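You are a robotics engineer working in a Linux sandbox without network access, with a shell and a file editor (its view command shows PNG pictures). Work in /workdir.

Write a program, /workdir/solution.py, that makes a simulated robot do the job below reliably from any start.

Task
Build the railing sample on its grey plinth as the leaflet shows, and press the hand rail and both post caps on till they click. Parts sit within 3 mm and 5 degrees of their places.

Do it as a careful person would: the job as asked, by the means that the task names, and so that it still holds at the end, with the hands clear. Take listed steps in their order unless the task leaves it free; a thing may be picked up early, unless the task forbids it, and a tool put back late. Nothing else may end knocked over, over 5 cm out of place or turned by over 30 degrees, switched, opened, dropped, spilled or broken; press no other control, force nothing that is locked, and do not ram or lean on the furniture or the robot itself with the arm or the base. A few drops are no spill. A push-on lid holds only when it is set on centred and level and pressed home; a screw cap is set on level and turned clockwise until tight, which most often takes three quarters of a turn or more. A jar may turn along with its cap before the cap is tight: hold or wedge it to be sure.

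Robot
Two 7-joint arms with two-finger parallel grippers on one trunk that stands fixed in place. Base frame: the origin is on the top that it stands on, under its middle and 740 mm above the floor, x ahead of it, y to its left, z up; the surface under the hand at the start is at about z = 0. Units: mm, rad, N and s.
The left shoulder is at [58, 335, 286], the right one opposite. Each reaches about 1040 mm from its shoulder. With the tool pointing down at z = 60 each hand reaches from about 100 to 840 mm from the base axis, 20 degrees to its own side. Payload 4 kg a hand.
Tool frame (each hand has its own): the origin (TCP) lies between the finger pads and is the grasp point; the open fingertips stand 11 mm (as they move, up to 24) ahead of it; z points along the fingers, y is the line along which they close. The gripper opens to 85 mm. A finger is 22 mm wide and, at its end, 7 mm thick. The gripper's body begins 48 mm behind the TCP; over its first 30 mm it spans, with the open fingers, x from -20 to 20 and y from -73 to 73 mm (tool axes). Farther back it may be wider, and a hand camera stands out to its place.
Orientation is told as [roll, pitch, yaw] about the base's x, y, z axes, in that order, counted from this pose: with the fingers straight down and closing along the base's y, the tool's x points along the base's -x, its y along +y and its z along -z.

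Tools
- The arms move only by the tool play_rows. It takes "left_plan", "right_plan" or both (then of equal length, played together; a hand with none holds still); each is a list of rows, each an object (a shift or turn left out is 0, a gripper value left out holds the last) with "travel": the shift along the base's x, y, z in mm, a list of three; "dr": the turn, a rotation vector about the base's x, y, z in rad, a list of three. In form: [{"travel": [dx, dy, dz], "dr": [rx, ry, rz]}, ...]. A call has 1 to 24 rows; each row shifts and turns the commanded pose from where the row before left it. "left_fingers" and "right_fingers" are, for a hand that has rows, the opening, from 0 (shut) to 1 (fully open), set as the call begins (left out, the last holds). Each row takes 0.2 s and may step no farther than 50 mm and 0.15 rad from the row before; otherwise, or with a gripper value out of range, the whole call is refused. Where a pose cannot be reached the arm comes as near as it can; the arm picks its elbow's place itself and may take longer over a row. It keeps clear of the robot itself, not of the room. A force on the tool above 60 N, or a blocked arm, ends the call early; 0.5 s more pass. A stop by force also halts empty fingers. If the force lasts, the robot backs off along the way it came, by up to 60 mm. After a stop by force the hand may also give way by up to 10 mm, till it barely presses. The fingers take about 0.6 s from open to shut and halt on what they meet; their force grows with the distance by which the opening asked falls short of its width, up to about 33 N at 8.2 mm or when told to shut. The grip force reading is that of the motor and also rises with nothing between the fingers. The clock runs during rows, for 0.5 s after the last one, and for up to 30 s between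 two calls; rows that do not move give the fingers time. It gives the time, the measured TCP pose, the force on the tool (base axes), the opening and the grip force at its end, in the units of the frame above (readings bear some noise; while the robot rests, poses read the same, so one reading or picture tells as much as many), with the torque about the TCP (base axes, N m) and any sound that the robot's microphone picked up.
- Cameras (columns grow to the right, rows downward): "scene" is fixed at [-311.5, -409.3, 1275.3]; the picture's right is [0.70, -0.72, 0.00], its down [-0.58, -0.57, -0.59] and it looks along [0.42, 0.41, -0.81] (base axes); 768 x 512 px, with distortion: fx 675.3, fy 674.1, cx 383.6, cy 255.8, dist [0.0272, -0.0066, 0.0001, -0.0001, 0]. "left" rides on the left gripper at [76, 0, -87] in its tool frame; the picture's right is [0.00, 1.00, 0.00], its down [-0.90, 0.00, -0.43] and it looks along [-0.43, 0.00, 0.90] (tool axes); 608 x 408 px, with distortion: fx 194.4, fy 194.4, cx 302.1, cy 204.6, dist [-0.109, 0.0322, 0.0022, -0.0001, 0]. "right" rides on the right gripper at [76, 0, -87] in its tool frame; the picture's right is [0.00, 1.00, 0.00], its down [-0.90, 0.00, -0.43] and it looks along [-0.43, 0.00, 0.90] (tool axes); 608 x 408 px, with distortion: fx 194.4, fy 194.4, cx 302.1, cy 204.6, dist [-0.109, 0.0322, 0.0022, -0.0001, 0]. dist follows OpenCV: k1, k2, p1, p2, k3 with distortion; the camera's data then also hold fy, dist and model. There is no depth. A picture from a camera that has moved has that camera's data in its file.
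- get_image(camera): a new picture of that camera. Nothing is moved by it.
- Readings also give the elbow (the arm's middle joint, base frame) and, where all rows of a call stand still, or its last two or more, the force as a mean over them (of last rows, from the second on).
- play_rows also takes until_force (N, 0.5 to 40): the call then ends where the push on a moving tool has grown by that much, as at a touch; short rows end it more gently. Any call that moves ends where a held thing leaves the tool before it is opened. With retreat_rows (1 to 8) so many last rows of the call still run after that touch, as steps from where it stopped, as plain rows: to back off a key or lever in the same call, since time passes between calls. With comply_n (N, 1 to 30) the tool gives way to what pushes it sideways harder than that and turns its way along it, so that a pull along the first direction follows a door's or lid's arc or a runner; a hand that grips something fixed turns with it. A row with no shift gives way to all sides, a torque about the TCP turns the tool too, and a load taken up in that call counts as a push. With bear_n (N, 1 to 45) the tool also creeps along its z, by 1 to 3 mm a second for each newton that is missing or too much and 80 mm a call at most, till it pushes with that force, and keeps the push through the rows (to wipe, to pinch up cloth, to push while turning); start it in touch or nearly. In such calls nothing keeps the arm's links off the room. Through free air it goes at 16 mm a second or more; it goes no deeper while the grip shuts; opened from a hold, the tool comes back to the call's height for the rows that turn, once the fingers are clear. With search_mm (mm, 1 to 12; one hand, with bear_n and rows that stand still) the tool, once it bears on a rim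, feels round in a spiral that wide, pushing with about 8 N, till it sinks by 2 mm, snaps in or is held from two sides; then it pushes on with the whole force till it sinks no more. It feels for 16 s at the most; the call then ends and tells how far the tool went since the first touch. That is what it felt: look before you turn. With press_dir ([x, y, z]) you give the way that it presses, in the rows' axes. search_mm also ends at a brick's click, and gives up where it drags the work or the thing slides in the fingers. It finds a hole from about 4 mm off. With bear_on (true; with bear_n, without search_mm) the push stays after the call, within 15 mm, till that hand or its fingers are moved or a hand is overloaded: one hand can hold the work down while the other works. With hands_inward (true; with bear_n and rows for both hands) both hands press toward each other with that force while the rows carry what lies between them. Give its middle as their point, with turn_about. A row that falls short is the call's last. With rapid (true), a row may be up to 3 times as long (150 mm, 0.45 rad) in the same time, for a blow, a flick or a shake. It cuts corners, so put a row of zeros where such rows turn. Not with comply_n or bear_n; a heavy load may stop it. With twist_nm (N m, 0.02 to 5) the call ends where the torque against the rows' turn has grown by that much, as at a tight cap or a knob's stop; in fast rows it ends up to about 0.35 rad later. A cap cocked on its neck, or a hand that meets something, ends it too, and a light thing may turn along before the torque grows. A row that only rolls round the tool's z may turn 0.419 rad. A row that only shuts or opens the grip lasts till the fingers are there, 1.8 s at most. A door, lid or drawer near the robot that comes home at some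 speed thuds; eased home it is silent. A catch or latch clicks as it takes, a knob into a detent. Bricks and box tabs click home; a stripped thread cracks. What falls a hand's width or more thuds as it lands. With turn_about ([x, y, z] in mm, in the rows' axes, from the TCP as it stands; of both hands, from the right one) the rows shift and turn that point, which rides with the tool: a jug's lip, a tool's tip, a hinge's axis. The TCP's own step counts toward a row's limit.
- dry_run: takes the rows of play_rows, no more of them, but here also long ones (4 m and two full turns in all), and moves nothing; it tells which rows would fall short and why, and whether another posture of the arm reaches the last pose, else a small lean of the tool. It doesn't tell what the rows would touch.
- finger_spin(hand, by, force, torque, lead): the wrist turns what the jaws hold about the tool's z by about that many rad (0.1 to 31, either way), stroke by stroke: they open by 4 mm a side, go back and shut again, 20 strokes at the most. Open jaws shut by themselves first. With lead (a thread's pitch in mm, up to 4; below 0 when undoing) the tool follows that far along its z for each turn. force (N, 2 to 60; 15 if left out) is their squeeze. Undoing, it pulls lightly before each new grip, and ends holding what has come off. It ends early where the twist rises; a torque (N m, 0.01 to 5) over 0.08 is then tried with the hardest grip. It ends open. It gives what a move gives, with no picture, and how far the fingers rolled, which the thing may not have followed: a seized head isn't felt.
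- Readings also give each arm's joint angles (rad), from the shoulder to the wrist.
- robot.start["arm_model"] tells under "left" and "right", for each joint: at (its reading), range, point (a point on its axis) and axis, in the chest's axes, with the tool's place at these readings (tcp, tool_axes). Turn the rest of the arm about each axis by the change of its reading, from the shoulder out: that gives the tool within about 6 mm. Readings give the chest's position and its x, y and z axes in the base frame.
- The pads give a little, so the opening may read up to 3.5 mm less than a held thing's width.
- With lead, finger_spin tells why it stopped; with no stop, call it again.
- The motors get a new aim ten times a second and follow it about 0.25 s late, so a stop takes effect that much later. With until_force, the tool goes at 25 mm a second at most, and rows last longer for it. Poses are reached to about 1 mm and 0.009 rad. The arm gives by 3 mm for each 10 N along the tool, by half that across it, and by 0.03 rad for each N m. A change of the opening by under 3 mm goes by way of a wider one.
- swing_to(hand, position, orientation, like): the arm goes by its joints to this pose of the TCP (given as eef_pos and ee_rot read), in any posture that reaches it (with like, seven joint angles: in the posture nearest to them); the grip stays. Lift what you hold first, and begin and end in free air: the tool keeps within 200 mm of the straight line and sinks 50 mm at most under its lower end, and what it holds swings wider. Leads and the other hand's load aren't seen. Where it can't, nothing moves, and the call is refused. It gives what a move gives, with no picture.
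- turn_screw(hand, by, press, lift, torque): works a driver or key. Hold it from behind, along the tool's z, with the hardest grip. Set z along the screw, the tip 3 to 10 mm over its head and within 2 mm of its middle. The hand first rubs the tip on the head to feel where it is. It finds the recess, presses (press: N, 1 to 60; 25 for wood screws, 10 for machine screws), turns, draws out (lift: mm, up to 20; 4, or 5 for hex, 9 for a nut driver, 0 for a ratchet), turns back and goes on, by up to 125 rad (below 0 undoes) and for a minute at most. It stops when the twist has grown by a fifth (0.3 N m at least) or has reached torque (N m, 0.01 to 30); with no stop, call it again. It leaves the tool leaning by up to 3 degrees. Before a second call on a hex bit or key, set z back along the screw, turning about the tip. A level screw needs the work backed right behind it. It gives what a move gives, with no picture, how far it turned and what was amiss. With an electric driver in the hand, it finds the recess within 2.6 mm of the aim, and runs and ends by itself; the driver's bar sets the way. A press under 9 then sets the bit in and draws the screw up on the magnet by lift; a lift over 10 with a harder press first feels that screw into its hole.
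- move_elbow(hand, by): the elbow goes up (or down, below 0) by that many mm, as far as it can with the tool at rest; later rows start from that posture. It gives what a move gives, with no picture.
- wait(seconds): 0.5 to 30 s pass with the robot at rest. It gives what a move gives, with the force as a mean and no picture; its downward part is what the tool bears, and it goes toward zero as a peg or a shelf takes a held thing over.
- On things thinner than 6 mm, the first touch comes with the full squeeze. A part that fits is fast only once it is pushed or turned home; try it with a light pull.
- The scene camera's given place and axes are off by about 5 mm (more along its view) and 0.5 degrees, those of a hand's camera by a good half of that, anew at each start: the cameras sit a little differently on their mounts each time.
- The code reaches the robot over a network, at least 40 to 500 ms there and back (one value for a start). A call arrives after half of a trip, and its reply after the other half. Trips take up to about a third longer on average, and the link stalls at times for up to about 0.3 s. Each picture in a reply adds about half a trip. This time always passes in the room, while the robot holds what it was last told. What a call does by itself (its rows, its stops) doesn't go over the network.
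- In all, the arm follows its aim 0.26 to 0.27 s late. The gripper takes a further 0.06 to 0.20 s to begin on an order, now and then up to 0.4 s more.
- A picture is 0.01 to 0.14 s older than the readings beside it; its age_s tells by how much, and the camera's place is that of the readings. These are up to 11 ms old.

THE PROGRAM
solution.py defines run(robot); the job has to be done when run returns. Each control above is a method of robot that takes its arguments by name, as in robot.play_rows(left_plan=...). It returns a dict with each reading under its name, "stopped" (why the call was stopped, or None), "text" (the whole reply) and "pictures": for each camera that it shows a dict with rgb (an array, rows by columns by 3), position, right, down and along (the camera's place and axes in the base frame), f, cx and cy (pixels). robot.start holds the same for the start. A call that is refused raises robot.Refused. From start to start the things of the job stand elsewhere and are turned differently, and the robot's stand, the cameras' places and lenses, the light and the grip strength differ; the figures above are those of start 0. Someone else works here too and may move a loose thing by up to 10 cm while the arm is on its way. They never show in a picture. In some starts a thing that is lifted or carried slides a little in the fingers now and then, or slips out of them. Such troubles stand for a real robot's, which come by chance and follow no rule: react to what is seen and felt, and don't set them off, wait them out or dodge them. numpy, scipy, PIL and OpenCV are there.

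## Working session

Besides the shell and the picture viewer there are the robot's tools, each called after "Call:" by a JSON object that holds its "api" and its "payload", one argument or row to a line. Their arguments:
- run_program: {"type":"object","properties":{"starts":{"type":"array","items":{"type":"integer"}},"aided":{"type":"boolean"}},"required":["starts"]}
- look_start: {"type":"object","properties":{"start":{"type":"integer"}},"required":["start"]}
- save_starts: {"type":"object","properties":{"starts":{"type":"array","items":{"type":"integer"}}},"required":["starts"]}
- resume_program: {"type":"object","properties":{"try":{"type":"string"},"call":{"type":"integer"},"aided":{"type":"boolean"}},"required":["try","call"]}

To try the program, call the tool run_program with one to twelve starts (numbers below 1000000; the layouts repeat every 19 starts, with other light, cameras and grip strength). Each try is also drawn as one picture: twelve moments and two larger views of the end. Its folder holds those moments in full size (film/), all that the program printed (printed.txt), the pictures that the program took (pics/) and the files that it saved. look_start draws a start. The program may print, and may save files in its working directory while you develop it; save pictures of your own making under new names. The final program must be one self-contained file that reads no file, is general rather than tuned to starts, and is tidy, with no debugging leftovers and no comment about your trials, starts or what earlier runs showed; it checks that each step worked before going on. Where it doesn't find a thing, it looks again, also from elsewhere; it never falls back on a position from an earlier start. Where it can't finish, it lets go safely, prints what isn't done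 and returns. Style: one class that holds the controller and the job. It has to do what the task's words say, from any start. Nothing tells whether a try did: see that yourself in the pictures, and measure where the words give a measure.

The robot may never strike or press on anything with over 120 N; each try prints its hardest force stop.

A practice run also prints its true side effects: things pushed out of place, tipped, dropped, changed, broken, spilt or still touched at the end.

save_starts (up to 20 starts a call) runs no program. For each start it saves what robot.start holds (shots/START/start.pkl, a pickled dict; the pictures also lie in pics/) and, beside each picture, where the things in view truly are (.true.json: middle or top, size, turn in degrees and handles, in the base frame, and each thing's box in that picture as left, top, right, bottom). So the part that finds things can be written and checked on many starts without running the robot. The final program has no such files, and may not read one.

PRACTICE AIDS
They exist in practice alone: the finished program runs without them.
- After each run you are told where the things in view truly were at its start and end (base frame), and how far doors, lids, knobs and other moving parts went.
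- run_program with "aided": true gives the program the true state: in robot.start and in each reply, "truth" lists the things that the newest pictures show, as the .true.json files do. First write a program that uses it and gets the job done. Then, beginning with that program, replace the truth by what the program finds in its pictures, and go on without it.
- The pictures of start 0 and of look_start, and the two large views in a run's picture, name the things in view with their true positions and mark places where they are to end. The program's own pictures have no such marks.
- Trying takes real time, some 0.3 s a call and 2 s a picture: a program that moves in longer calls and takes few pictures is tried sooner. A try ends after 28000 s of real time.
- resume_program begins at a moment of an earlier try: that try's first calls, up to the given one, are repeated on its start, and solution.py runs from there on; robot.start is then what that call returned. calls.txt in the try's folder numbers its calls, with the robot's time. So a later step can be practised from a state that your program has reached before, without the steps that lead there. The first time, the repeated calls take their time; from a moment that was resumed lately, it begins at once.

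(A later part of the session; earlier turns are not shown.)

```bash
cd /workdir; ls; wc -l src/*.py; cat e9.py | head -400
```

```text
__pycache__
base.py
build.py
chk_end.png
chk_last.png
cn.py
core.py
devshapes.py
dv.py
e1.py
e2.py
e3.py
e4.py
e5.py
e6.py
e7.py
e8.py
e9.py
ed.py
ex.py
ex2.py
geo.py
kin0.py
m1.pkl
m1.py
m2.pkl
m2.py
m3.py
m4.pkl
m4.py
mont.py
old
p1.py
pics
runs
shots
solution.py
solution_v9_final.py
src
src_old
src_v10
src_v11
src_v2
src_v3
src_v4
src_v5
src_v6
src_v7
src_v8
src_v9
st.py
start0
t1.py
t10.py
t11.py
t12.py
t13.py
t14.py
t15.py
t16.py
t17.py
t18.py
t19.py
t2.py
t20.py
t21.py
t22.py
t23.py
t24.py
t25.py
t26.py
t27.py
t28.py
t29.py
t3.py
t30.py
t31.py
t32.py
t33.py
t34.py
t35.py
t36.py
t37.py
t38.py
t4.py
t40.py
t41.py
t42.py
t43.py
t44.py
t45.py
t46.py
t47.py
t48.py
t49.py
t5.py
t50.py
t51.py
t52.py
t53.py
t54.py
t55.py
t56.py
t57.py
t6.py
t60.py
t61.py
t62.py
t63.py
t64.py
t65.py
t66.py
t67.py
t68.py
t69.py
t7.py
t70.py
t71.py
t72.py
t8.py
t9.py
v
x_data.py
x_dev.py
x_noise.py
x_survey.py
x_t.py
   105 src/a_head.py
   334 src/b_shapes.py
   148 src/c_vision.py
   239 src/d_find.py
   186 src/e_arm.py
   224 src/f_motion.py
   336 src/g_seeing.py
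   294 src/h_plan.py
   404 src/i_handle.py
  2270 total
from ed import *
# --- holes of a block
sub('src/d_find.py','''    """How the views speak for the details that tell a part's sides apart: a sleeve's brackets, a rail's holes."""
    x, y, _ = np.abs(thing.shape.points).T
    details = x > 21.95 if thing.kind == "sleeve" else (x < 120) & (y < 13) & (thing.kind in DRILLED)
    shape = changed(thing.shape, lengths=thing.shape.lengths * details)
''','''    """How the views speak for the details that tell a part's sides apart: a sleeve's brackets, or else holes."""
    x, y, _ = np.abs(thing.shape.points).T
    holes = (x < x.max() - 5) & (y < y.max() - 1) & (thing.kind in (*DRILLED, "block"))
    shape = changed(thing.shape, lengths=thing.shape.lengths * (x > 21.95 if thing.kind == "sleeve" else holes))
''')
sub('src/b_shapes.py','''def laid_on(boxes, at):''','''def tumbled(thing):
    """The poses of a block on the same spot, with its hole along one of its other two axes."""
    foot = np.r_[middle_of(thing)[:2], heights_of(boxes_of([thing]))[0]]
    return [nudged(resting(thing.kind, thing.pose[:3, :3] @ turn(axis * math.pi / 2)), foot) for axis in np.eye(3)[:2]]


def laid_on(boxes, at):''')
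sub('src/g_seeing.py','''        found = placed_lengthwise(changed(thing, pose=found), [view], others, 12)
''','''        if thing.kind == "block":  # only its hole tells which way up it is
            return max([found] + tumbled(changed(thing, pose=found)),
                       key=lambda at: detail_votes(changed(thing, pose=at), [view], others) + 0.5 * (at is found))
        found = placed_lengthwise(changed(thing, pose=found), [view], others, 12)
''')
# --- misgivings
between('src/g_seeing.py','''        low, high = heights_of(boxes)
''','''        shadow =''','''        low, high = heights_of(boxes)
        if thing.doubt is LEANING:
            unpropped = clearance(boxes, self.standing(thing)) > 8
        else:
            unpropped = low > 10 and clearance(placed(boxes, pose(UP * -7)), self.standing(thing)) > 0
''')
sub('src/g_seeing.py','''        return (0.06 * (thing.doubt is not ON_TABLE or on_its_side(thing)) + 0.12 * unpropped + 0.4 * shadow
                + 0.1 * mirages)
''','''        return 0.06 * (thing.doubt is LEANING or on_its_side(thing)) + 0.12 * unpropped + 0.4 * shadow + 0.1 * mirages
''')
# --- drags
sub('src/h_plan.py','''                ways.append((100 * (not self.can_grip(thing)) + length / 2 - gaps[-1], shift))
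''','''                hopeless = self.is_bad(middle_of(thing)[:2]) + (not self.can_grip(thing))
                ways.append((100 * hopeless + length / 2 - gaps[-1], shift))
''')
sub('src/h_plan.py','''    def spare_seats(self, thing, rests, near, gap=25):''','''    def is_bad(self, spot):
        return 2 * any(math.dist(spot, bad) < 30 for bad in self.bad_spots)

    def spare_seats(self, thing, rests, near, gap=25):''')
sub('src/h_plan.py','''                 if all(math.dist(spot, bad) > 30 for bad in self.bad_spots)]''','''                 if not self.is_bad(spot)]''')
sub('src/h_plan.py','return 2 * any(math.dist(spot, bad)','return any(math.dist(spot, bad)')
sub('src/h_plan.py','hopeless = self.is_bad(','hopeless = 2 * self.is_bad(')
sub('src/i_handle.py','''        self.failed.append(end)
        self.park(''','''        self.failed.append(end)
        self.bad_spots.append(middle_of(thing)[:2])
        self.park(''')
sub('src/f_motion.py','# spare places that could not be got to','# places on the table that could not be got to, or where a part could not be gripped')
# --- pressing in place
sub('src/i_handle.py','''    def pick_up(self, plan):
        """Look at the part from over it, grip it and lift it off."""''','''    def take_hold(self, plan):
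        """Look at the part from over it, and grip it."""''')
sub('src/i_handle.py','''        tool = self.grip_frame(thing) @ grasp
        self.settle(''','''        tool, self.clicked = self.grip_frame(thing) @ grasp, False
        self.settle(''')
sub('src/i_handle.py','''        self.held, self.in_hand, self.clicked = thing, off @ inverse(grasp), False
''','''        self.held, self.in_hand = thing, off @ inverse(grasp)
''')
sub('src/i_handle.py','''        if self.slide(hand, raised(self.aim[hand], 14), step=4, until_force=15):
            raise Trouble(f"the {thing.kind} cannot be lifted")
''','''
    def lift_off(self):
        if self.slide(self.hand, raised(self.aim[self.hand], 14), step=4, until_force=15):
            raise Trouble(f"the {self.held.kind} cannot be lifted")
''')
sub('src/i_handle.py','''    def insert(self, seat):''','''    def press_in_place(self, seat):
        """Press a part that snaps, and has dropped into its seat, home as it lies; tell whether it has clicked."""
        thing = self.held
        return (thing.kind in SNAPPING and seat.host and (self.clicked or distance(thing.pose, seat.pose) < 6)
                and self.press_home(changed(seat, pose=raised(thing.pose, -self.height_over(seat)))))

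    def insert(self, seat):''')
sub('src/i_handle.py','''        """Carry the held part to its seat, set it on, let go, and see that it sits right."""''','''        """Carry the held part to its seat, set it on and leave it there."""''')
sub('src/i_handle.py','''        self.work_in(seat, plan.way)
        view = self.let_go(plan)
        self.follow_build(view)
''','''        self.work_in(seat, plan.way)
        self.leave_seated(plan)

    def leave_seated(self, plan):
        """Let go of a part that is home, and see that it sits right."""
        thing, seat = self.held, plan.seat
        self.follow_build(self.let_go(plan))
''')
sub('src/i_handle.py','''            self.pick_up(plan)
            leg = plan.put
            (self.set_on if plan.seat.host else self.set_down)(plan)
''','''            self.take_hold(plan)
            if self.press_in_place(plan.seat):
                self.leave_seated(plan)
                return
            self.lift_off()
            leg = plan.put
            (self.set_on if plan.seat.host else self.hand_over if plan.onward else self.set_down)(plan)
''')
# --- turning the hand rail over
sub('src/b_shapes.py','''        grasps += [(cost, side @ raised(grasp, 18 - HOLDS[kind][1])) for cost, grasp in grasps]
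    return grasps


def grip_width(kind, grasp):
    return height_of(kind) if abs(grasp[2, 1]) > 0.9 else HOLDS[kind][0]
''','''        grasps += [(cost, side @ raised(grasp, 18 - HOLDS[kind][1])) for cost, grasp in grasps]
    if kind == "hand rail" and not upright:  # upturned, it is held by the walls of its channel
        grasps += [(cost, flip(kind) @ raised(grasp, 4)) for cost, grasp in grasps]
    return grasps


def grip_width(kind, grasp):
    if kind == "hand rail" and grasp[2, 2] > 0:
        return CHANNEL_WIDTH
    return height_of(kind) if abs(grasp[2, 1]) > 0.9 else HOLDS[kind][0]
''')
sub('src/a_head.py','''POST_X, PIN_X, HOLE_PITCH, RACK_PITCH = 150.0, 55.0, 30.8, 36.0''','''POST_X, PIN_X, HOLE_PITCH, RACK_PITCH, CHANNEL_WIDTH = 150.0, 55.0, 30.8, 36.0, 35.0''')
sub('src/h_plan.py','''                                              seat=seat, way=way, cost=cost + pick.cost + put.cost + 0.3 * swings
                                              + 0.5 * self.parked[hand])''','''                                              seat=seat, way=way, onward=None, cost=cost + pick.cost + put.cost
                                              + 0.3 * swings + 0.5 * self.parked[hand])''')
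sub('src/h_plan.py','''    def can_grip(self, thing, without=None):''','''    def plan_handover(self, thing):
        """A plan to hold an upturned hand rail on end in the air, for the other hand to take it; or None."""
        if thing.kind != "hand rail" or thing.pose[2, 2] > -0.8:
            return None
        for x, y, z, side in itertools.product((400, 500, 300), (0, 100, -100), (380, 430), (1, -1)):
            on_end = pose((x, y, z), turn(UP * side * math.pi / 2) @ turn((0, math.pi / 2, 0)))
            if clearance(placed(thing.shape.boxes, on_end), self.standing(thing)) > 25:
                plan = self.plan([thing], [spare_seat(thing.kind, on_end)])
                if plan and (onward := self.takeover(plan)):
                    return changed(plan, onward=onward)
        return None

    def takeover(self, plan):
        """A grasp by which the other hand can take the part over at the end of a plan, with its opening; or None."""
        hand, kind = other_hand(plan.hand), plan.thing.kind
        giver = arm_angles(self.shoulder[plan.hand], plan.put.tools[-1])
        obstacles = np.vstack([self.obstacles(hand, [plan.thing], other_arm=False),
                               arm_boxes(self.shoulder[plan.hand], giver),
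                               placed(hand_boxes(plan.put.opening), plan.put.tools[-1])])
        for pitch, offset, change in itertools.product((0.8, -0.8), (45, -45), symmetries(kind)):
            grasp, opening = change @ grasp_pose(kind, pitch, offset), HOLDS[kind][0] + 16
            tool = plan.seat.pose @ grasp
            chain = tool[2, 2] < -0.3 and self.postures(hand, poses_between([backed(tool, 80), tool], 20))
            if chain and self.gap(hand, chain, hand_boxes(opening), obstacles) > 6:
                return SimpleNamespace(grasp=grasp, opening=opening)
        return None

    def can_grip(self, thing, without=None):''')
sub('src/a_head.py','''def distance(a, b):''','''def backed(tool, by):
    return tool @ pose((0, 0, -by))


def distance(a, b):''')
sub('src/i_handle.py','self.aim[plan.hand] @ pose((0, 0, -25))','backed(self.aim[plan.hand], 25)')
sub('src/i_handle.py','''    # ------------------------------------------------------------------------ the job
''','''    def hand_over(self, plan):
        """Hold the part out for the other hand to take it from its far side, and put it down the other way up."""
        self.bring(plan.seat.pose)
        thing, self.held, holder, taker = self.held, None, plan.hand, other_hand(plan.hand)
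        tool, width = thing.pose @ plan.onward.grasp, grip_width(thing.kind, plan.onward.grasp)
        with contextlib.suppress(Trouble, self.robot.Refused):
            self.fingers(taker, plan.onward.opening)
            self.approach(taker, backed(tool, 80))
            self.settle(taker, tool)
            if abs(self.fingers(taker, 0) - width) < 2.5:
                holder, self.width = taker, width
        with contextlib.suppress(Trouble, self.robot.Refused):
            leaver = other_hand(holder)
            self.fingers(leaver, plan.put.opening if holder == taker else plan.onward.opening)
            self.slide(leaver, backed(self.tool(leaver), 80), step=10)
            self.park(leaver, self.robot_boxes(holder))
        self.hand, self.held, self.marks, self.misread = holder, thing, None, np.eye(4)
        self.in_hand = self.gripped = inverse(self.tool(holder)) @ thing.pose
        raise Trouble(f"the {thing.kind} had to be turned over")

    # ------------------------------------------------------------------------ the job
''')
sub('src/i_handle.py','''or self.plan_roll(things[0])
                      or self.plan(things, [seat] if seat else seats) or self.plan_clearing(things[0])
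                      or self.plan_stopover(things, seats)):''','''or self.plan_roll(things[0])
                      or self.plan_handover(things[0]) or self.plan(things, [seat] if seat else seats)
                      or self.plan_clearing(things[0]) or self.plan_stopover(things, seats)):''')
```

```bash
cd /workdir; cat src/i_handle.py
```

```text
    # ------------------------------------------------------------------------ picking up

    def take_hold(self, plan):
        """Look at the part from over it, and grip it."""
        hand, thing, grasp, tool = plan.hand, plan.thing, plan.grasp, plan.pick.tools[-1]
        thing.pose, self.width = plan.frame, grip_width(thing.kind, grasp)
        self.fingers(hand, plan.pick.opening)
        tips = heights_of(placed(finger_boxes(plan.pick.opening), tool))[0]
        clear = min(heights_of(boxes_of([thing]))[1] - tips, 45) + 8
        self.approach(hand, raised(tool, clear + (70 if "rail" in thing.kind else 6)))
        found = self.locate(thing, self.snap(hand))
        if found is None:
            self.lose(thing)
            self.mirages.append(thing.pose)
            raise Trouble(f"the {thing.kind} is not where it was")
        thing.pose = found
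        if distance(found, plan.frame) > 12:
            raise Trouble(f"the {thing.kind} has been moved")
        tool, self.clicked = self.grip_frame(thing) @ grasp, False
        self.settle(hand, raised(tool, clear))
        if (self.slide(hand, tool, step=4, until_force=5) or self.force(hand) > 4
                or abs(self.fingers(hand, 0) - self.width) > 2.5):
            self.lose(thing)
            self.fingers(hand, plan.pick.opening)
            raise Trouble(f"the fingers did not get round the {thing.kind}")
        off = inverse(self.tool(hand)) @ thing.pose @ grasp  # the pads leave only a shift and a turn in their plane
        off = pose(off[:3, 3] * (1, 0, 1), turn(turn_between(np.eye(4), off) * (0, 1, 0)))
        self.held, self.in_hand = thing, off @ inverse(grasp)
        view, tool = self.snap(hand), self.tool(hand)
        seen = self.fit(thing, view, (1, 0.5, 1, 0.01, 0.02, 0.01), self.others(thing), tool[:3, :3], (3, 2, 2))
        self.gripped = self.in_hand
        self.misread = np.eye(4) if seen is None else inverse(tool) @ seen @ inverse(self.in_hand)
        self.marks = landmarks(view, self.as_seen(), self.others(thing))

    def lift_off(self):
        if self.slide(self.hand, raised(self.aim[self.hand], 14), step=4, until_force=15):
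            raise Trouble(f"the {self.held.kind} cannot be lifted")

    def as_seen(self):
        """The held part where the camera should see it."""
        return changed(self.held, pose=self.tool(self.hand) @ self.misread @ self.in_hand)

    def seen_slid(self, view, swivelled):
        """The held part's pose in the view, if it has slid straight down, or also swivelled between the pads."""
        tool, thing = self.tool(self.hand), self.as_seen()
        drops = np.arange(-3, headroom(thing.kind), 3)
        slides, doubt, axes = [(0, drop, 0) for drop in drops], (0.3, 0.3, 4, 0.003, 0.003, 0.003), np.eye(3)
        if swivelled:
            slides = [(side, drop, 0) for side in (-6, 0, 6) for drop in drops[1::3]]
            slides += [(0, drop, angle) for angle in (-0.3, -0.2, -0.1, 0.1, 0.2, 0.3) for drop in drops[1::2]]
            doubt, axes = (4, 0.5, 4, 0.01, 0.08, 0.01), tool[:3, :3]
        starts = [raised(tool @ pose((side, 0, 0), turn((0, angle, 0))) @ self.misread @ self.gripped, -drop)
                  for side, drop, angle in slides]
        return self.fit(thing, view, doubt, self.others(self.held), axes, starts=starts)

    def check_hold(self, view):
        """Allow for what the held part has slid in the fingers: tell whether it has, or None if it does not show."""
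        if self.marks and still_there(view, self.marks) > 0.68:
            return False
        tool, others, best = self.tool(self.hand), self.others(self.held), self.as_seen()
        old, slid = evidence(best, [view], others), None
        for found in (self.seen_slid(view, swivelled) for swivelled in (False, True)):
            if found is not None:
                new, slid = evidence(changed(best, pose=found), [view], others), bool(slid)
                if new.support > old.support + 0.1 and new.support * new.seen > 1.05 * old.support * old.seen:
                    best.pose, old, slid = found, new, True
        if slid:
            self.in_hand, self.marks = inverse(tool @ self.misread) @ best.pose, landmarks(view, best, others)
            self.held.pose = tool @ self.in_hand
        return slid

    def hold_is_poor(self):
        """Whether the held part has slid halfway out of the fingers, or hangs askew in them."""
        thing, gripped = self.held, self.tool(self.hand) @ self.gripped
        drop = gripped[2, 3] - thing.pose[2, 3]
        skew = apply(raised(gripped, -drop), thing.shape.points) - apply(thing.pose, thing.shape.points)
        overlap = height_of(thing.kind) - HOLDS[thing.kind][1]
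        return drop > overlap / 2 or np.linalg.norm(skew, axis=1).max() > 8

    def trust_hold(self, view):
        """Tell whether the part has slid a little in the fingers; one that has slid far is to be gripped anew."""
        slid = self.check_hold(view)
        if (slid is None or self.hold_is_poor()) and self.regrips < 2:
            self.regrips += 1
            raise Trouble(f"the {self.held.kind} has slid in the fingers")
        return slid

    def drag(self, plan):
        """Draw a part into the open, where the fingers can get round it."""
        hand, thing, (_, start, end) = plan.hand, plan.thing, plan.leg.tools
        self.failed.append(end)
        self.bad_spots.append(middle_of(thing)[:2])
        self.park(other_hand(hand), plan.room)
        self.fingers(hand, 0)
        self.approach(hand, raised(start, 24))
        self.lose(thing, nudged(thing.pose, (end - start)[:3, 3]))
        if self.slide(hand, start, step=2, until_force=4):
            self.slide(hand, raised(self.tool(hand), -2))
        self.slide(hand, nudged(self.aim[hand], (end - start)[:3, 3]), step=4, until_force=15)

    # ------------------------------------------------------------------------ setting on

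    def take_aim(self, seat, thorough):
        """Look at the held part and at what it is to be set on."""
        view, host = self.snap(self.hand), seat.host
        self.trust_hold(view)
        if self.follow_build(view, thorough):
            view = self.snap(self.hand)
            self.trust_hold(view)
        if host.kind != "plinth":
            found = self.fit(host, view, (1, 1, 0.1, 0.002, 0.002, 0.01), self.others(host), reaches=(3, 2, 2))
            host.pose = host.pose if found is None else found
        seat.pose = host.pose @ seat.offset

    def shift_part(self, goal, step, force):
        """Move the held part towards a pose; tell whether it met that much resistance."""
        return self.slide(self.hand, goal @ inverse(self.in_hand), step, until_force=force)

    def feel_down(self, seat, height):
        """Lower the held part slowly till it bears: a rail more gently, lest a touch at its end swivel it."""
        return self.shift_part(over_seat(seat, height), *((0.7, 2) if "rail" in self.held.kind else (1.7, 5)))

    def height_over(self, seat):
        return self.held.pose[2, 3] - seat.pose[2, 3]

    def lower(self, seat):
        """Bring the held part down till it bears, slowly wherever it has to enter."""
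        first, last = seat.entries[0] - 8, seat.entries[-1] + 5
        if self.height_over(seat) > first > last and self.feel_down(seat, first):
            return
        if self.height_over(seat) > last + 3 and self.shift_part(over_seat(seat, last), 5, 5):
            return
        self.feel_down(seat, -6)

    def probe(self, seat):
        """Try round about the place where the held part is blocked; tell whether it has found its way on."""
        blocked, aimed = self.height_over(seat), seat.pose
        ring = [(1, 0), (-1, 0), (0, 1), (0, -1), (0.7, 0.7), (-0.7, -0.7), (0.7, -0.7), (-0.7, 0.7)]
        for radius, (x, y) in itertools.product((1.3, 2.6), ring):
            seat.pose = aimed @ pose((radius * x, radius * y, 0))
            self.shift_part(over_seat(seat, blocked + 2.5), 1.5, 4)
            self.feel_down(seat, blocked - 6)
            if self.clicked or self.height_over(seat) < blocked - 2.5:
                return True
        seat.pose = aimed
        return False

    def press_home(self, seat):
        """Push the held part home: lightly, or harder and harder till it clicks; tell whether it is home."""
        snaps = self.held.kind in SNAPPING
        for force in (12, 18, 25) if snaps else (10,):
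            self.shift_part(over_seat(seat, -force / 2 - 6), 1.5, force)
            if self.clicked:
                break
        return self.clicked or not snaps

    def press_in_place(self, seat):
        """Press a part that snaps, and has dropped into its seat, home as it lies; tell whether it has clicked."""
        thing = self.held
        return (thing.kind in SNAPPING and seat.host and (self.clicked or distance(thing.pose, seat.pose) < 6)
                and self.press_home(changed(seat, pose=raised(thing.pose, -self.height_over(seat)))))

    def insert(self, seat):
        """Set the held part on from just over its seat, and push it home; tell whether it got there."""
        self.settle(self.hand, over_seat(seat, seat.entries[0] + 6) @ inverse(self.in_hand))
        for _ in range(5):
            self.lower(seat)
            if self.clicked or self.height_over(seat) < (4.5 if self.held.kind in SNAPPING else 2.5):
                return self.press_home(seat)
            if not (self.trust_hold(self.snap(self.hand)) or self.probe(seat)):
                break
        return self.clicked

    def turn_in(self, seat, height, yaw):
        """Turn a rail that hangs askew between the posts into line, shifted lengthwise if one of its ends catches."""
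        aimed = seat.pose
        for shift in (0, 1.5, -1.5, 3, -3):
            seat.pose = aimed @ pose((shift, 0, 0))
            self.settle(self.hand, over_seat(seat, height, yaw) @ inverse(self.in_hand))
            if not self.shift_part(over_seat(seat, height), 4, 4):
                return True
            self.shift_part(over_seat(seat, height, yaw), 4, 8)
        return False

    def back_out(self, seat, way):
        """Take the held part back along its way in, from its present height on."""
        for step in itertools.dropwhile(lambda step: step[0] < self.height_over(seat) + 3, way[::-1]):
            self.shift_part(over_seat(seat, *step), 5, 8)

    def work_in(self, seat, way):
        """Take the held part from over its seat along its way in; back out if it does not get home."""
        try:
            if len(way) > 1 and self.height_over(seat) > way[1][0] + 20:
                self.shift_part(over_seat(seat, *way[1]), 6, 4)
            for thorough in (False, True):
                self.take_aim(seat, thorough)
                if (len(way) == 1 or self.turn_in(seat, *way[1])) and self.insert(seat):
                    return
                blocked = self.height_over(seat)
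                self.back_out(seat, way[1:] or way)
            for skirt in self.all_of("skirt") if self.held.kind == "sleeve" and blocked < 25 else ():
                skirt.built &= distance(skirt.pose, seat.pose) > 20  # it is in the way, and has to be set anew
            raise Trouble(f"the {self.held.kind} does not go on")
        except Trouble:
            if self.held is not None:
                self.back_out(seat, way)
            raise

    def let_go(self, plan):
        """Open the fingers, draw back, and see where the part has stayed."""
        thing, self.held = self.held, None
        self.fingers(plan.hand, plan.put.opening)
        self.withdraw(plan.hand, 60)
        thing.pose, others = plan.seat.pose, self.others(thing)
        view = self.sight(thing, others, 45 if thing.kind == "skirt" else 12, self.snap(plan.hand))
        found = self.fit(thing, view, IN_SEAT, others) if plan.seat.host else self.locate(thing, view)
        if found is None:
            self.lose(thing)
            raise Trouble(f"the {thing.kind} did not stay where it was set")
        thing.pose = found
        return view

    def set_on(self, plan):
        """Carry the held part to its seat, set it on and leave it there."""
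        thing, seat = self.held, plan.seat
        if math.dist(middle_of(thing)[:2], seat.pose[:2, 3]) < 10:
            self.shift_part(over_seat(seat, *plan.way[-1]), 5, 8)
        else:
            self.bring(over_seat(seat, *plan.way[0]))
        self.work_in(seat, plan.way)
        self.leave_seated(plan)

    def leave_seated(self, plan):
        """Let go of a part that is home, and see that it sits right."""
        thing, seat = self.held, plan.seat
        self.follow_build(self.let_go(plan))
        home = seat.host.pose @ seat.offset
        off = inverse(home) @ thing.pose
        if not (self.clicked or -5 < off[2, 3] < 3.5 and math.hypot(*off[:2, 3]) < 5 and off[2, 2] > math.cos(0.075)):
            raise Trouble(f"the {thing.kind} does not sit right")
        thing.pose, thing.built, self.clicked, self.regrips = home, True, False, 0

    def set_down(self, plan):
        """Carry the held part to a spare place, lower it till it bears, and let go."""
        try:
            self.bring(over_seat(plan.seat, *plan.way[0]))
        except Trouble:
            self.bad_spots.append(plan.seat.pose[:2, 3])
            raise
        if self.check_hold(self.snap(plan.hand)):
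            self.shift_part(over_seat(plan.seat, *plan.way[0]), 4, 5)
        self.shift_part(over_seat(plan.seat, -20), 2.5, 5)
        (self.tip_over if abs(self.tool(plan.hand)[2, 1]) > 0.7 else self.let_go)(plan)

    def tip_over(self, plan):
        """Let a rail that stands on an edge tip over, and draw the fingers out from under it."""
        thing, self.held, self.rolling = self.held, None, self.held.pose[:3, 2]
        self.lose(thing)
        self.fingers(plan.hand, plan.put.opening)
        self.slide(plan.hand, backed(self.aim[plan.hand], 25), step=3)
        raise Trouble(f"the {thing.kind} had to be rolled over")

    def hand_over(self, plan):
        """Hold the part out for the other hand to take it from its far side, and put it down the other way up."""
        self.bring(plan.seat.pose)
        thing, self.held, holder, taker = self.held, None, plan.hand, other_hand(plan.hand)
        tool, width = thing.pose @ plan.onward.grasp, grip_width(thing.kind, plan.onward.grasp)
        with contextlib.suppress(Trouble, self.robot.Refused):
            self.fingers(taker, plan.onward.opening)
            self.approach(taker, backed(tool, 80))
            self.settle(taker, tool)
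            if abs(self.fingers(taker, 0) - width) < 2.5:
                holder, self.width = taker, width
        with contextlib.suppress(Trouble, self.robot.Refused):
            leaver = other_hand(holder)
            self.fingers(leaver, plan.put.opening if holder == taker else plan.onward.opening)
            self.slide(leaver, backed(self.tool(leaver), 80), step=10)
            self.park(leaver, self.robot_boxes(holder))
        self.hand, self.held, self.marks, self.misread = holder, thing, None, np.eye(4)
        self.in_hand = self.gripped = inverse(self.tool(holder)) @ thing.pose
        raise Trouble(f"the {thing.kind} had to be turned over")

    # ------------------------------------------------------------------------ the job

    def open_seats(self, kind):
        """The seats for this kind of part that are ready and still empty."""
        seats = [final_seat(kind, host, pose((x, 0, z), yaw=yaw), entries)
                 for part, host_kind, places, entries in STEPS if part == kind for x, z, yaw in places
                 for host in self.all_of(host_kind) if host.built or host_kind == "plinth"]
        return [seat for seat in seats
                if not any(thing.built and distance(thing.pose, seat.pose) < 12 for thing in self.all_of(kind))]

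    def seat_of(self, thing):
        """The open seat in or on which a part lies, if any."""
        upright = max((thing.pose @ change)[2, 2] for change in symmetries(thing.kind))
        for seat in self.open_seats(thing.kind):
            offset = middle_of(thing) - middle_of(changed(thing, pose=seat.pose))
            if math.hypot(*offset[:2]) < 7 and -4 < offset[2] < seat.entries[0] + 18 and upright > 0.8:
                return seat
        return None

    def carry(self, plan):
        """Do one plan, and remember the tool's pose at which it went wrong, if it does."""
        leg = plan.pick
        try:
            self.park(other_hand(plan.hand), plan.room)
            self.take_hold(plan)
            if self.press_in_place(plan.seat):
                self.leave_seated(plan)
                return
            self.lift_off()
            leg = plan.put
            (self.set_on if plan.seat.host else self.hand_over if plan.onward else self.set_down)(plan)
        except Trouble:
            self.failed.append(leg.tools[-1])
            raise

    def put_down(self):
        """Set the held part, if there is one, down on a free place; a rail is then to be measured anew."""
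        if thing := self.held:
            plan = self.plan_put_down()
            if plan is None:
                raise Trouble(f"there is no room to put the {thing.kind} down")
            self.set_down(plan)
            if is_long(thing):
                self.lose(thing)

    def recover(self):
        """Get the hand empty and clear, and find out how things stand."""
        self.put_down()
        self.withdraw(self.hand, 45)
        if self.doubtful:
            self.look_again()

    def add_part(self, kind):
        """Set one part of this kind on, or bring it to where it can be taken from; one on the plinth comes first."""
        things, seats = [thing for thing in self.all_of(kind) if not thing.built], self.open_seats(kind)
        if not things:
            self.doubtful = self.doubtful or [seats[0].pose[:2, 3]]
            raise Trouble(f"no {kind} is to be found")
        things = [thing for thing in things if clearance(boxes_of([thing]), boxes_of(self.built())) < 10][:1] or things
        seat = self.seat_of(things[0])
        if seat and self.clicked:
            things[0].pose, things[0].built, self.clicked = seat.pose, True, False
        elif plan := (seat and self.plan_aside(self.neighbours(things[0], 12)) or self.plan_roll(things[0])
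                      or self.plan_handover(things[0]) or self.plan(things, [seat] if seat else seats)
                      or self.plan_clearing(things[0]) or self.plan_stopover(things, seats)):
            self.carry(plan)
        elif plan := not seat and self.plan_drag(things[0]):
            self.drag(plan)
            raise Trouble(f"the {kind} had to be drawn into the open")
        else:
            self.mirages.append(things[0].pose)
            self.lose(things[0])
            raise Trouble(f"no grasp suits the {kind}")

    def build(self):
        """Look the table over and go through the leaflet's steps; after a mishap, recover and try again."""
        troubles, kind, unsettled = collections.Counter(), "plinth", False
        while kind:
            try:
                if kind == "plinth":
                    self.survey()
                elif unsettled:
                    self.recover()
                else:
                    self.add_part(kind)
                kind, unsettled = next((part for part, *_ in STEPS if self.open_seats(part)), None), False
            except (Trouble, self.robot.Refused) as trouble:
                troubles[kind] += 1
                unsettled = True
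                if troubles[kind] > (2 if kind == "plinth" else 12 + 2 * KIT[kind][0]):
                    raise
                print(f"Trying again: {trouble}.")

    def stand_clear(self):
        """Let go of what is still held, on a support, and take both hands away from the work."""
        hand = self.hand
        with contextlib.suppress(Trouble, self.robot.Refused):
            self.put_down()
        if self.held is not None:
            self.held = None
            self.slide(hand, raised(self.tool(hand), 20 - self.tool(hand)[2, 3]), step=5, until_force=4)
            self.fingers(hand, self.width + 10)
        with contextlib.suppress(Trouble, self.robot.Refused):
            self.withdraw(hand, 30)
            self.park(hand)

    def do_job(self):
        try:
            self.build()
        except (Trouble, self.robot.Refused) as trouble:
            print(f"Giving up: {trouble}.")
        finally:
            self.stand_clear()
        placed_kinds = [thing.kind for thing in self.things if thing.built]
        undone = [f"{KIT[kind][0] - placed_kinds.count(kind)} x {kind}" for kind, *_ in STEPS
                  if placed_kinds.count(kind) < KIT[kind][0]]
        print("Not set on: " + ", ".join(undone) + "." if undone else "The railing is built.")


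def run(robot):
    RailingBuilder(robot).do_job()
```

```bash
cd /workdir; cat src/g_seeing.py
```

```text
    # ------------------------------------------------------------------------ looking

    def view_of(self, name, picture):
        """A picture with its colours scaled so that the table reads 100 in each, and all about its camera."""
        image = picture["rgb"] * (100 / self.white[name])
        table = image[::2, ::2][is_table(image[::2, ::2])]
        if len(table) > 1500:
            image *= 100 / np.median(table, axis=0)
        robot = [MAST] + [self.robot_boxes(hand) for hand in HANDS if hand != name]
        if name in HANDS:
            robot += [self.base[name], arm_boxes(self.shoulder[name], self.angles(name))[:1],
                      placed(finger_boxes(self.state[name + "_width"]), self.tool(name))]
        return SimpleNamespace(hand=name, camera=camera_pose(picture) @ self.mounts.get(name, np.eye(4)),
                               image=image.astype(np.float32), own_boxes=np.vstack(robot), dist=picture["dist"],
                               focal=np.array([picture["f"], picture["fy"]]),
                               centre=np.array([picture["cx"], picture["cy"]]))

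    def snap(self, camera):
        return self.view_of(camera, self.call("get_image", camera=camera)["pictures"][camera])

    def overlook(self, hand, spot, roll, height):
        """A free posture with the hand upright and its camera about over the spot."""
        shoulder, options = self.shoulder[hand], []
        for yaw, dx, dy in itertools.product(np.arange(12) * math.pi / 6, (0, -50, 50), (0, -50, 50, -100, 100)):
            tool = pose((spot[0] + dx, spot[1] + dy, height), turn(UP * yaw) @ DOWN_AXES)
            tool[:2, 3] -= (tool[:3, :3] @ self.camera_seat[:3, 3])[:2]
            angles = arm_angles(shoulder, tool)
            if angles is not None:
                options.append((math.hypot(dx, dy) + 50 * abs(angles[6] - roll), angles))
        carried, obstacles = self.carried(hand), self.obstacles(hand)
        for _, angles in sorted(options, key=lambda option: option[0]):
            if self.gap(hand, [angles], carried, obstacles) > MARGIN:
                return angles
        return None

    def sweep(self, middle, columns, height):
        """Take pictures from above, along two lines across the table round y = middle."""
        left_end = min(middle + 480, self.far_y - 130)
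        lines = np.arange(left_end, left_end - 1000, -230)
        views = []
        for hand in HANDS:
            mine = [y for y in lines if (y > -60) == (hand == "left")]
            if mine:
                self.park(other_hand(hand))
            mine = mine if hand == "right" else mine[::-1]
            for x, roll, ys in zip(columns, (1.3, -1.3), (mine, mine[::-1])):
                for y in ys:
                    angles = self.overlook(hand, (x, y), roll if hand == "left" else -roll, height)
                    if angles is not None and self.route(hand, angles):
                        self.travel(hand, angles)
                        views.append(self.snap(hand))
        return views

    def guesses(self, kind, rests, maps_at, area, free, count, doubt=ON_TABLE):
        """Things of this kind at the places, and in those of the resting poses, that match the plan maps best."""
        ranked = []
        for rest in rests:
            upright, lying = abs(rest[2, 2]) > 0.999, abs(rest[2, 2]) < 0.001
            period = 2 * math.pi / (SHAPES[kind].turns if upright else 1)
            alike = 1 if kind != "sleeve" else 4 if upright else 2 if lying else 1
            yaws = (-0.5, 0.5) if kind == "leaflet" else (0, period / alike)
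            ranked += [(score, [place @ pose(yaw=k * period / alike) @ rest for k in range(alike)])
                       for score, place in likely_places(kind, rest, maps_at, area, free, yaws, count)]
        ranked = sorted(ranked, key=lambda pair: -pair[0])[:count * min(len(rests), 3)]
        return [new_thing(kind, at, doubt) for _, poses in ranked for at in poses]

    def fallen_guesses(self, kind, maps_at, area, count):
        """Guesses at a part that may have come to rest anyhow: on the table, on the work, in a hole or a seat."""
        things, floors = [], [(0, np.ones(area[2:], bool))]
        over_work = ~uncovered(area, grown(boxes_of(self.all_of("plinth")), 20))
        tops = {round(heights_of(boxes_of([thing]))[1]) for thing in self.built()[1:] if thing.kind != "skirt"}
        if kind in HOLDS and over_work.any():
            floors += [(level, over_work) for level in [PLINTH_TOP, *tops]]
        for level, free in floors:
            for rests, doubt in (([np.eye(4)] + fallen_poses(kind), ON_TABLE), (leaning_poses(kind), LEANING)):
                things += self.guesses(kind, [raised(rest, level) for rest in rests], maps_at, area, free, count, doubt)
        things += [new_thing(kind, hole) for hole in self.rack_holes() if kind == "baluster"]
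        if "rail" in kind and over_work.any():
            rests = [laid_on(boxes_of(self.built()), self.built()[0].pose @ pose((x, 0, 0))) for x in range(-96, 97, 8)]
            things += [new_thing(kind, rest @ pose(yaw=yaw), LEANING) for rest in rests for yaw in (-0.07, 0, 0.07)]
        return things + [new_thing(kind, over_seat(seat, height), LEANING / 3)
                         for seat in self.open_seats(kind) for height in (0, *seat.entries)]

    def rack_holes(self):
        return [rack.pose @ pose((k * RACK_PITCH, 0, RACK_FLOOR)) for rack in self.all_of("rack") for k in range(-3, 4)]

    def weigh(self, thing, views, others):
        """Fit a thing to the views that are nearest to it, and tell how well they bear it out."""
        near = nearest_views(views, thing)
        refine([thing], near, others)
        proof = evidence(thing, near, others)
        if proof.merit < 0.7 and (thing.pose[2, 3] > 150 or thing.kind in ("sleeve", "leaflet") and proof.merit > 0.2):
            refine([thing], near, others, reaches=(14, 14, 14, 10, 10, 8, 6, 4, 2.5, 2))
            return evidence(thing, near, others)
        return proof

    def find(self, kinds, views, area, least=0.45, fallen=False):
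        """Search the area for the missing things of these kinds, and add those that the views bear out."""
        flat = [thing for thing in self.things if fallen and thing.kind not in ("leaflet", "sleeve", "baluster")]
        for view in views:
            view.open = unblocked(view, self.others(*flat), flat)
        maps_at = functools.cache(lambda z: plan_maps(views, area, z))
        for kind in [kind for kind in kinds if kind in self.missing()]:
            count, free = KIT[kind][0] - len(self.all_of(kind)) + 3, uncovered(area, grown(boxes_of(self.things), 6))
            things = (self.fallen_guesses(kind, maps_at, area, count) if fallen
                      else self.guesses(kind, [np.eye(4)], maps_at, area, free, count))
            merits = []
            for thing in things:
                proof = self.weigh(thing, views, self.things)
                merits.append(proof.merit * (proof.seen > 12) - self.misgivings(thing))
            for merit, thing in sorted(zip(merits, things), key=lambda pair: -pair[0]):
                if kind in self.missing() and merit > least and self.has_room(thing):
                    self.take_in(thing, views)

    def misgivings(self, thing):
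        """What speaks against a guess: that it leans, rests on nothing, hides its holes, or has proved wrong."""
        boxes = boxes_of([thing])
        low, high = heights_of(boxes)
        if thing.doubt is LEANING:
            unpropped = clearance(boxes, self.standing(thing)) > 8
        else:
            unpropped = low > 10 and clearance(placed(boxes, pose(UP * -7)), self.standing(thing)) > 0
        shadow = (thing.kind == "baluster" and high < 60  # the dark gap under the bottom rail looks much like one
                  and clearance(placed(boxes, pose(UP * 25)), boxes_of(self.all_of("bottom rail"))) < 0)
        mirages = sum(distance(thing.pose, at) < 8 for at in self.mirages)
        return 0.06 * (thing.doubt is LEANING or on_its_side(thing)) + 0.12 * unpropped + 0.4 * shadow + 0.1 * mirages

    def take_in(self, thing, views):
        """Add a thing to the list, in the best of the poses that look much like its own."""
        trials = [thing] + [changed(thing, pose=at) for at in sidesteps(thing)]
        thing = max(trials, key=lambda trial: self.weigh(trial, views, self.things).presence)
        thing.pose = placed_lengthwise(thing, nearest_views(views, thing), self.things, 4)
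        if thing.kind == "sleeve" and thing.pose[2, 2] > 0.9:
            thing = max((changed(thing, pose=thing.pose @ change) for change in QUARTER_TURNS),
                        key=lambda trial: detail_votes(trial, views, self.things))
        self.things.append(thing)
        boxes = boxes_of([thing])
        self.clutter = self.clutter[[box[3] > 100 or clearance(box[None], boxes) > 5 for box in self.clutter]]

    def has_room(self, thing):
        """Whether a thing can be where it seems to be, given all the others."""
        holders = ("rack", "bottom rail") if thing.kind == "baluster" and thing.pose[2, 2] > 0.99 else ()
        boxes = boxes_of([other for other in self.things if other.kind not in holders])
        return (clearance(boxes_of([thing]), np.vstack([boxes, MAST])) > (-20 if self.seat_of(thing) else -5)
                and apply(thing.pose, thing.shape.points)[:, 2].min() > -5
                and all(distance(thing.pose, twin.pose) > 12 for twin in self.all_of(thing.kind)))

    def calibrate(self, views):
        """Fit all that is known so far together with the cameras' seats on the hands."""
        if self.things:
            refine(self.things, views, reaches=(18, 18, 14, 14, 10, 10, 8, 6, 4, 3, 2), mounts=self.mounts)

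    def missing(self):
        return [kind for kind, (count, _) in KIT.items() if len(self.all_of(kind)) < count]

    def all_found(self):
        return set(self.missing()) <= {"leaflet"}

    def survey(self):
        """Look the table over until every part is found, then map whatever else stands on it."""
        for hand in HANDS:
            self.slide(hand, raised(self.tool(hand), max(1, 360 - self.tool(hand)[2, 3])))
        views, middle = [view for view in self.views if view.hand in HANDS], self.far_y - 500
        for columns, shift in (((200, 470), 0), ((120, 350), -115), ((280, 560), -230)):
            views += self.sweep(middle + shift, columns, 330)
            self.far_x, self.far_y, self.room = measure_room(views)
            area = search_area((-60, middle + shift - 700), (self.far_x, self.far_y))
            self.things = []
            self.find(["plinth", "leaflet"], views, area, least=0.3)
            for kinds in (["hand rail", "bottom rail", "top rail", "rack", "light", "skirt", "cap"], ["top rail"]):
                self.calibrate(views)
                self.find(kinds, views, area)
            self.find(["block"], views, area)
            self.find(["sleeve"], views, area)
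            self.things += [new_thing("baluster", hole) for hole in self.rack_holes()]
            self.calibrate(views)
            if self.all_found():
                break
        if not self.all_of("plinth"):
            raise Trouble("the plinth is not to be found")
        for view in views:
            view.open = unblocked(view, self.things)
        known = np.vstack([boxes_of(self.things), *self.base.values(), MAST[:3], self.room[1:]])
        self.clutter = np.vstack([clutter_boxes(views, area, uncovered(area, grown(known, 12))),
                                  slab(0, 290, 2000, 500, at=(0, area[1] - 500))])

    def lose(self, thing, since=None):
        """Strike a thing off the list, and note that it has to be looked for along its way."""
        self.things = self.others(thing)
        since = thing.pose if since is None else since
        self.doubtful += list(np.linspace(thing.pose[:2, 3], since[:2, 3], int(distance(thing.pose, since) / 60) + 1))

    def look_again(self):
        """Look the doubtful spots over, and then farther and farther round them, till all is accounted for."""
        spots, views = np.array(self.doubtful), []
        self.searches += 1
        grid = spots[0] + (np.mgrid[-8:8, -10:10].reshape(2, -1).T + (self.searches / 2) % 1) * 150
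        grid = grid[(grid[:, 0] > -20) & (grid[:, 0] < self.far_x) & (grid[:, 1] < self.far_y - 40)]
        apart = np.linalg.norm(grid[:, None] - spots, axis=-1).min(1)
        for near, far, least in ((-1, 155, 0.67), (155, 280, 0.62), (280, 430, 0.57)):
            stations = list(grid[(apart > near) & (apart <= far)])
            for hand in (self.hand, other_hand(self.hand)):
                views += self.visit(hand, stations)
            area = search_area(np.maximum(spots.min(0) - far - 50, (-60, -2000)),
                               np.minimum(spots.max(0) + far + 50, (self.far_x, self.far_y)))
            self.find_build(views)
            for thing in self.others(*self.built(), *self.all_of("leaflet")):
                if np.linalg.norm(spots - thing.pose[:2, 3], axis=1).min() < far + 50:
                    before, proof = thing.pose, self.weigh(thing, views, self.others(thing))
                    if proof.seen <= 12 or proof.presence < 0.5:
                        thing.pose = before
                    if proof.seen > 12 and proof.presence < 0.35:
                        self.things = self.others(thing)
            self.find([kind for kind in KIT if kind != "leaflet"], views, area,
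                      max(0.45, least - 0.05 * self.searches), fallen=True)
            if self.all_found():
                self.doubtful, self.searches = [], 0
                self.check_blocks(views)
                return
        if self.searches < 3:
            raise Trouble("not to be found: " + ", ".join(self.missing()))

    def check_blocks(self, views):
        """A falling part can turn or tilt a foot block on its pin: if the views show that, it has to be set anew."""
        for thing in [thing for thing in self.all_of("block") if thing.built and self.open_seats("bottom rail")]:
            trials = [changed(thing, pose=thing.pose @ pose(yaw=k * math.pi / 8), doubt=ON_PIN) for k in range(4)]
            proofs = [self.weigh(trial, views, self.others(thing)) for trial in trials]
            best, proof = max(zip(trials, proofs), key=lambda pair: pair[1].votes)
            turned = abs(wrap(yaw_of(best.pose) - yaw_of(thing.pose), math.pi / 2)) > 0.08
            if proof.seen > 20 and (turned or proof.support < 0.5):
                thing.pose, thing.built = best.pose, False

    def find_build(self, views):
        """Find the plinth again with all that is built on it, if the views show that it has moved."""
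        whole, others = joined(self.built()), self.others(*self.built())
        trials = [changed(whole)]
        proofs = [self.weigh(trials[0], views, others)]
        if proofs[0].seen < 40:
            return
        if proofs[0].support < 0.55:
            area = search_area(whole.pose[:2, 3] - 320, whole.pose[:2, 3] + 320)
            for view in views:
                view.open = unblocked(view, others)
            yaws, maps_at = yaw_of(whole.pose) + np.array([-0.8, 0.8]), lambda z: plan_maps(views, area, z)
            places = likely_places("plinth", np.eye(4), maps_at, area, 1, yaws, 4)
            trials += [changed(whole, pose=at) for _, at in places]
            proofs += [self.weigh(trial, views, others) for trial in trials[1:]]
        self.shift_build(trials[np.argmax([proof.support for proof in proofs])].pose)

    def visit(self, hand, stations):
        """Take pictures from over those of the stations that suit this hand, and strike them off."""
        side, views = 1 if hand == "left" else -1, []
        todo = [spot for spot in stations if side * spot[1] > -260 and math.dist(spot, self.shoulder[hand][:2]) < 760]
        while todo:
            spot = min(todo, key=lambda spot: math.dist(spot, self.tool(hand)[:2, 3]))
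            todo = [other for other in todo if other is not spot]
            self.park(other_hand(hand))
            angles = self.overlook(hand, spot, self.angles(hand)[6], 290)
            if angles is not None and self.route(hand, angles):
                self.travel(hand, angles)
                views.append(self.snap(hand))
                stations[:] = [other for other in stations if other is not spot]
        return views

    def past_load(self, view):
        """The view, with what the hand holds counted among the things that block it."""
        return changed(view, own_boxes=np.vstack([view.own_boxes, boxes_of([self.held] if self.held else [])]))

    def sight(self, thing, others, enough, view):
        """The view, or another that shows more of a thing if it shows too little; the hand steps aside for that."""
        hand, start = self.hand, self.aim[self.hand]
        carried, obstacles = self.carried(hand), self.obstacles(hand)
        views = [view]
        for step in ((0, 70, -20), (0, -70, -20), (-60, 0, -20), (60, 0, -20), (0, 0, -70)):
            if evidence(thing, views[-1:], others).seen > enough:
                break
            path = [raised(start, 20), nudged(start, np.r_[(start[:3, :3] @ step)[:2], -step[2]])]
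            chain = self.postures(hand, poses_between(path, 15))
            if chain and self.gap(hand, chain, carried, obstacles) > 8 and self.follow(hand, path):
                views.append(self.past_load(self.snap(hand)))
                self.follow(hand, [path[0], start])
        return max(views, key=lambda view: evidence(thing, [view], others).seen)

    def fit(self, thing, view, doubt, others, axes=np.eye(3), reaches=(6, 4, 2.5, 2), starts=None):
        """The pose of a thing in a fresh view, or None if the view does not show it about where it should be."""
        if starts is None:
            starts = [nudged(thing.pose, side * 4 * axes[:, k]) for k in range(3) if doubt[k] >= 4 for side in (-1, 1)]
        best, highest = None, 0.42
        for start in [thing.pose] + starts:
            trial = changed(thing, pose=start, doubt=np.array(doubt), doubt_axes=axes)
            refine([trial], [view], others, reaches)
            proof = evidence(trial, [view], others)
            merit = (proof.support + proof.presence) / 2 - 0.04 * (start is not thing.pose)
            if merit > highest and proof.seen > 4:
                best, highest = trial.pose, merit
        return best

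    def locate(self, thing, view):
        """The pose of a loose part in a close view, or None if the view does not show it as it should stand."""
        others, upright = self.others(thing), thing.pose[2, 2] > 0.9
        if is_long(thing):  # its ends may not show, so it keeps its place lengthwise unless they tell otherwise
            found = self.fit(thing, view, CROSSWISE, others, turn(UP * yaw_of(thing.pose)), starts=sidesteps(thing))
        else:
            found = self.fit(thing, view, IN_RACK if thing.kind == "baluster" and upright else ON_TABLE, others)
        if found is None:
            return None
        if thing.kind == "block":  # only its hole tells which way up it is
            return max([found] + tumbled(changed(thing, pose=found)),
                       key=lambda at: detail_votes(changed(thing, pose=at), [view], others) + 0.5 * (at is found))
        found = placed_lengthwise(changed(thing, pose=found), [view], others, 12)
        if upright and detail_votes(changed(thing, pose=found), [view], others) < -1.5:
            return found @ fallen_poses(thing.kind)[0] if thing.kind in DRILLED else None
        return found

    def built(self):
        """The plinth and all that is built on it."""
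        return self.all_of("plinth") + [thing for thing in self.things if thing.built]

    def shift_build(self, plinth_pose):
        change = plinth_pose @ inverse(self.built()[0].pose)
        for thing in self.built():
            thing.pose = change @ thing.pose

    def follow_build(self, view, thorough=False):
        """See where the plinth stands now: close to where it was, or else by a better look; tell if it took that."""
        whole, others, view = joined(self.built()), self.others(*self.built(), self.held), self.past_load(view)
        found = self.fit(whole, view, (1.5, 1.5, 0.3, 0.001, 0.001, 0.004), others, reaches=(4, 2.5, 2))
        thorough |= found is None or evidence(changed(whole, pose=found), [view], others).support < 0.6
        if thorough:
            found = self.fit(whole, self.sight(whole, others, 130, view), (4, 4, 0.3, 0.001, 0.001, 0.02), others)
        if found is None:
            self.doubtful.append(whole.pose[:2, 3])
            raise Trouble("the plinth is not where it was")
        self.shift_build(found)
        return thorough
```

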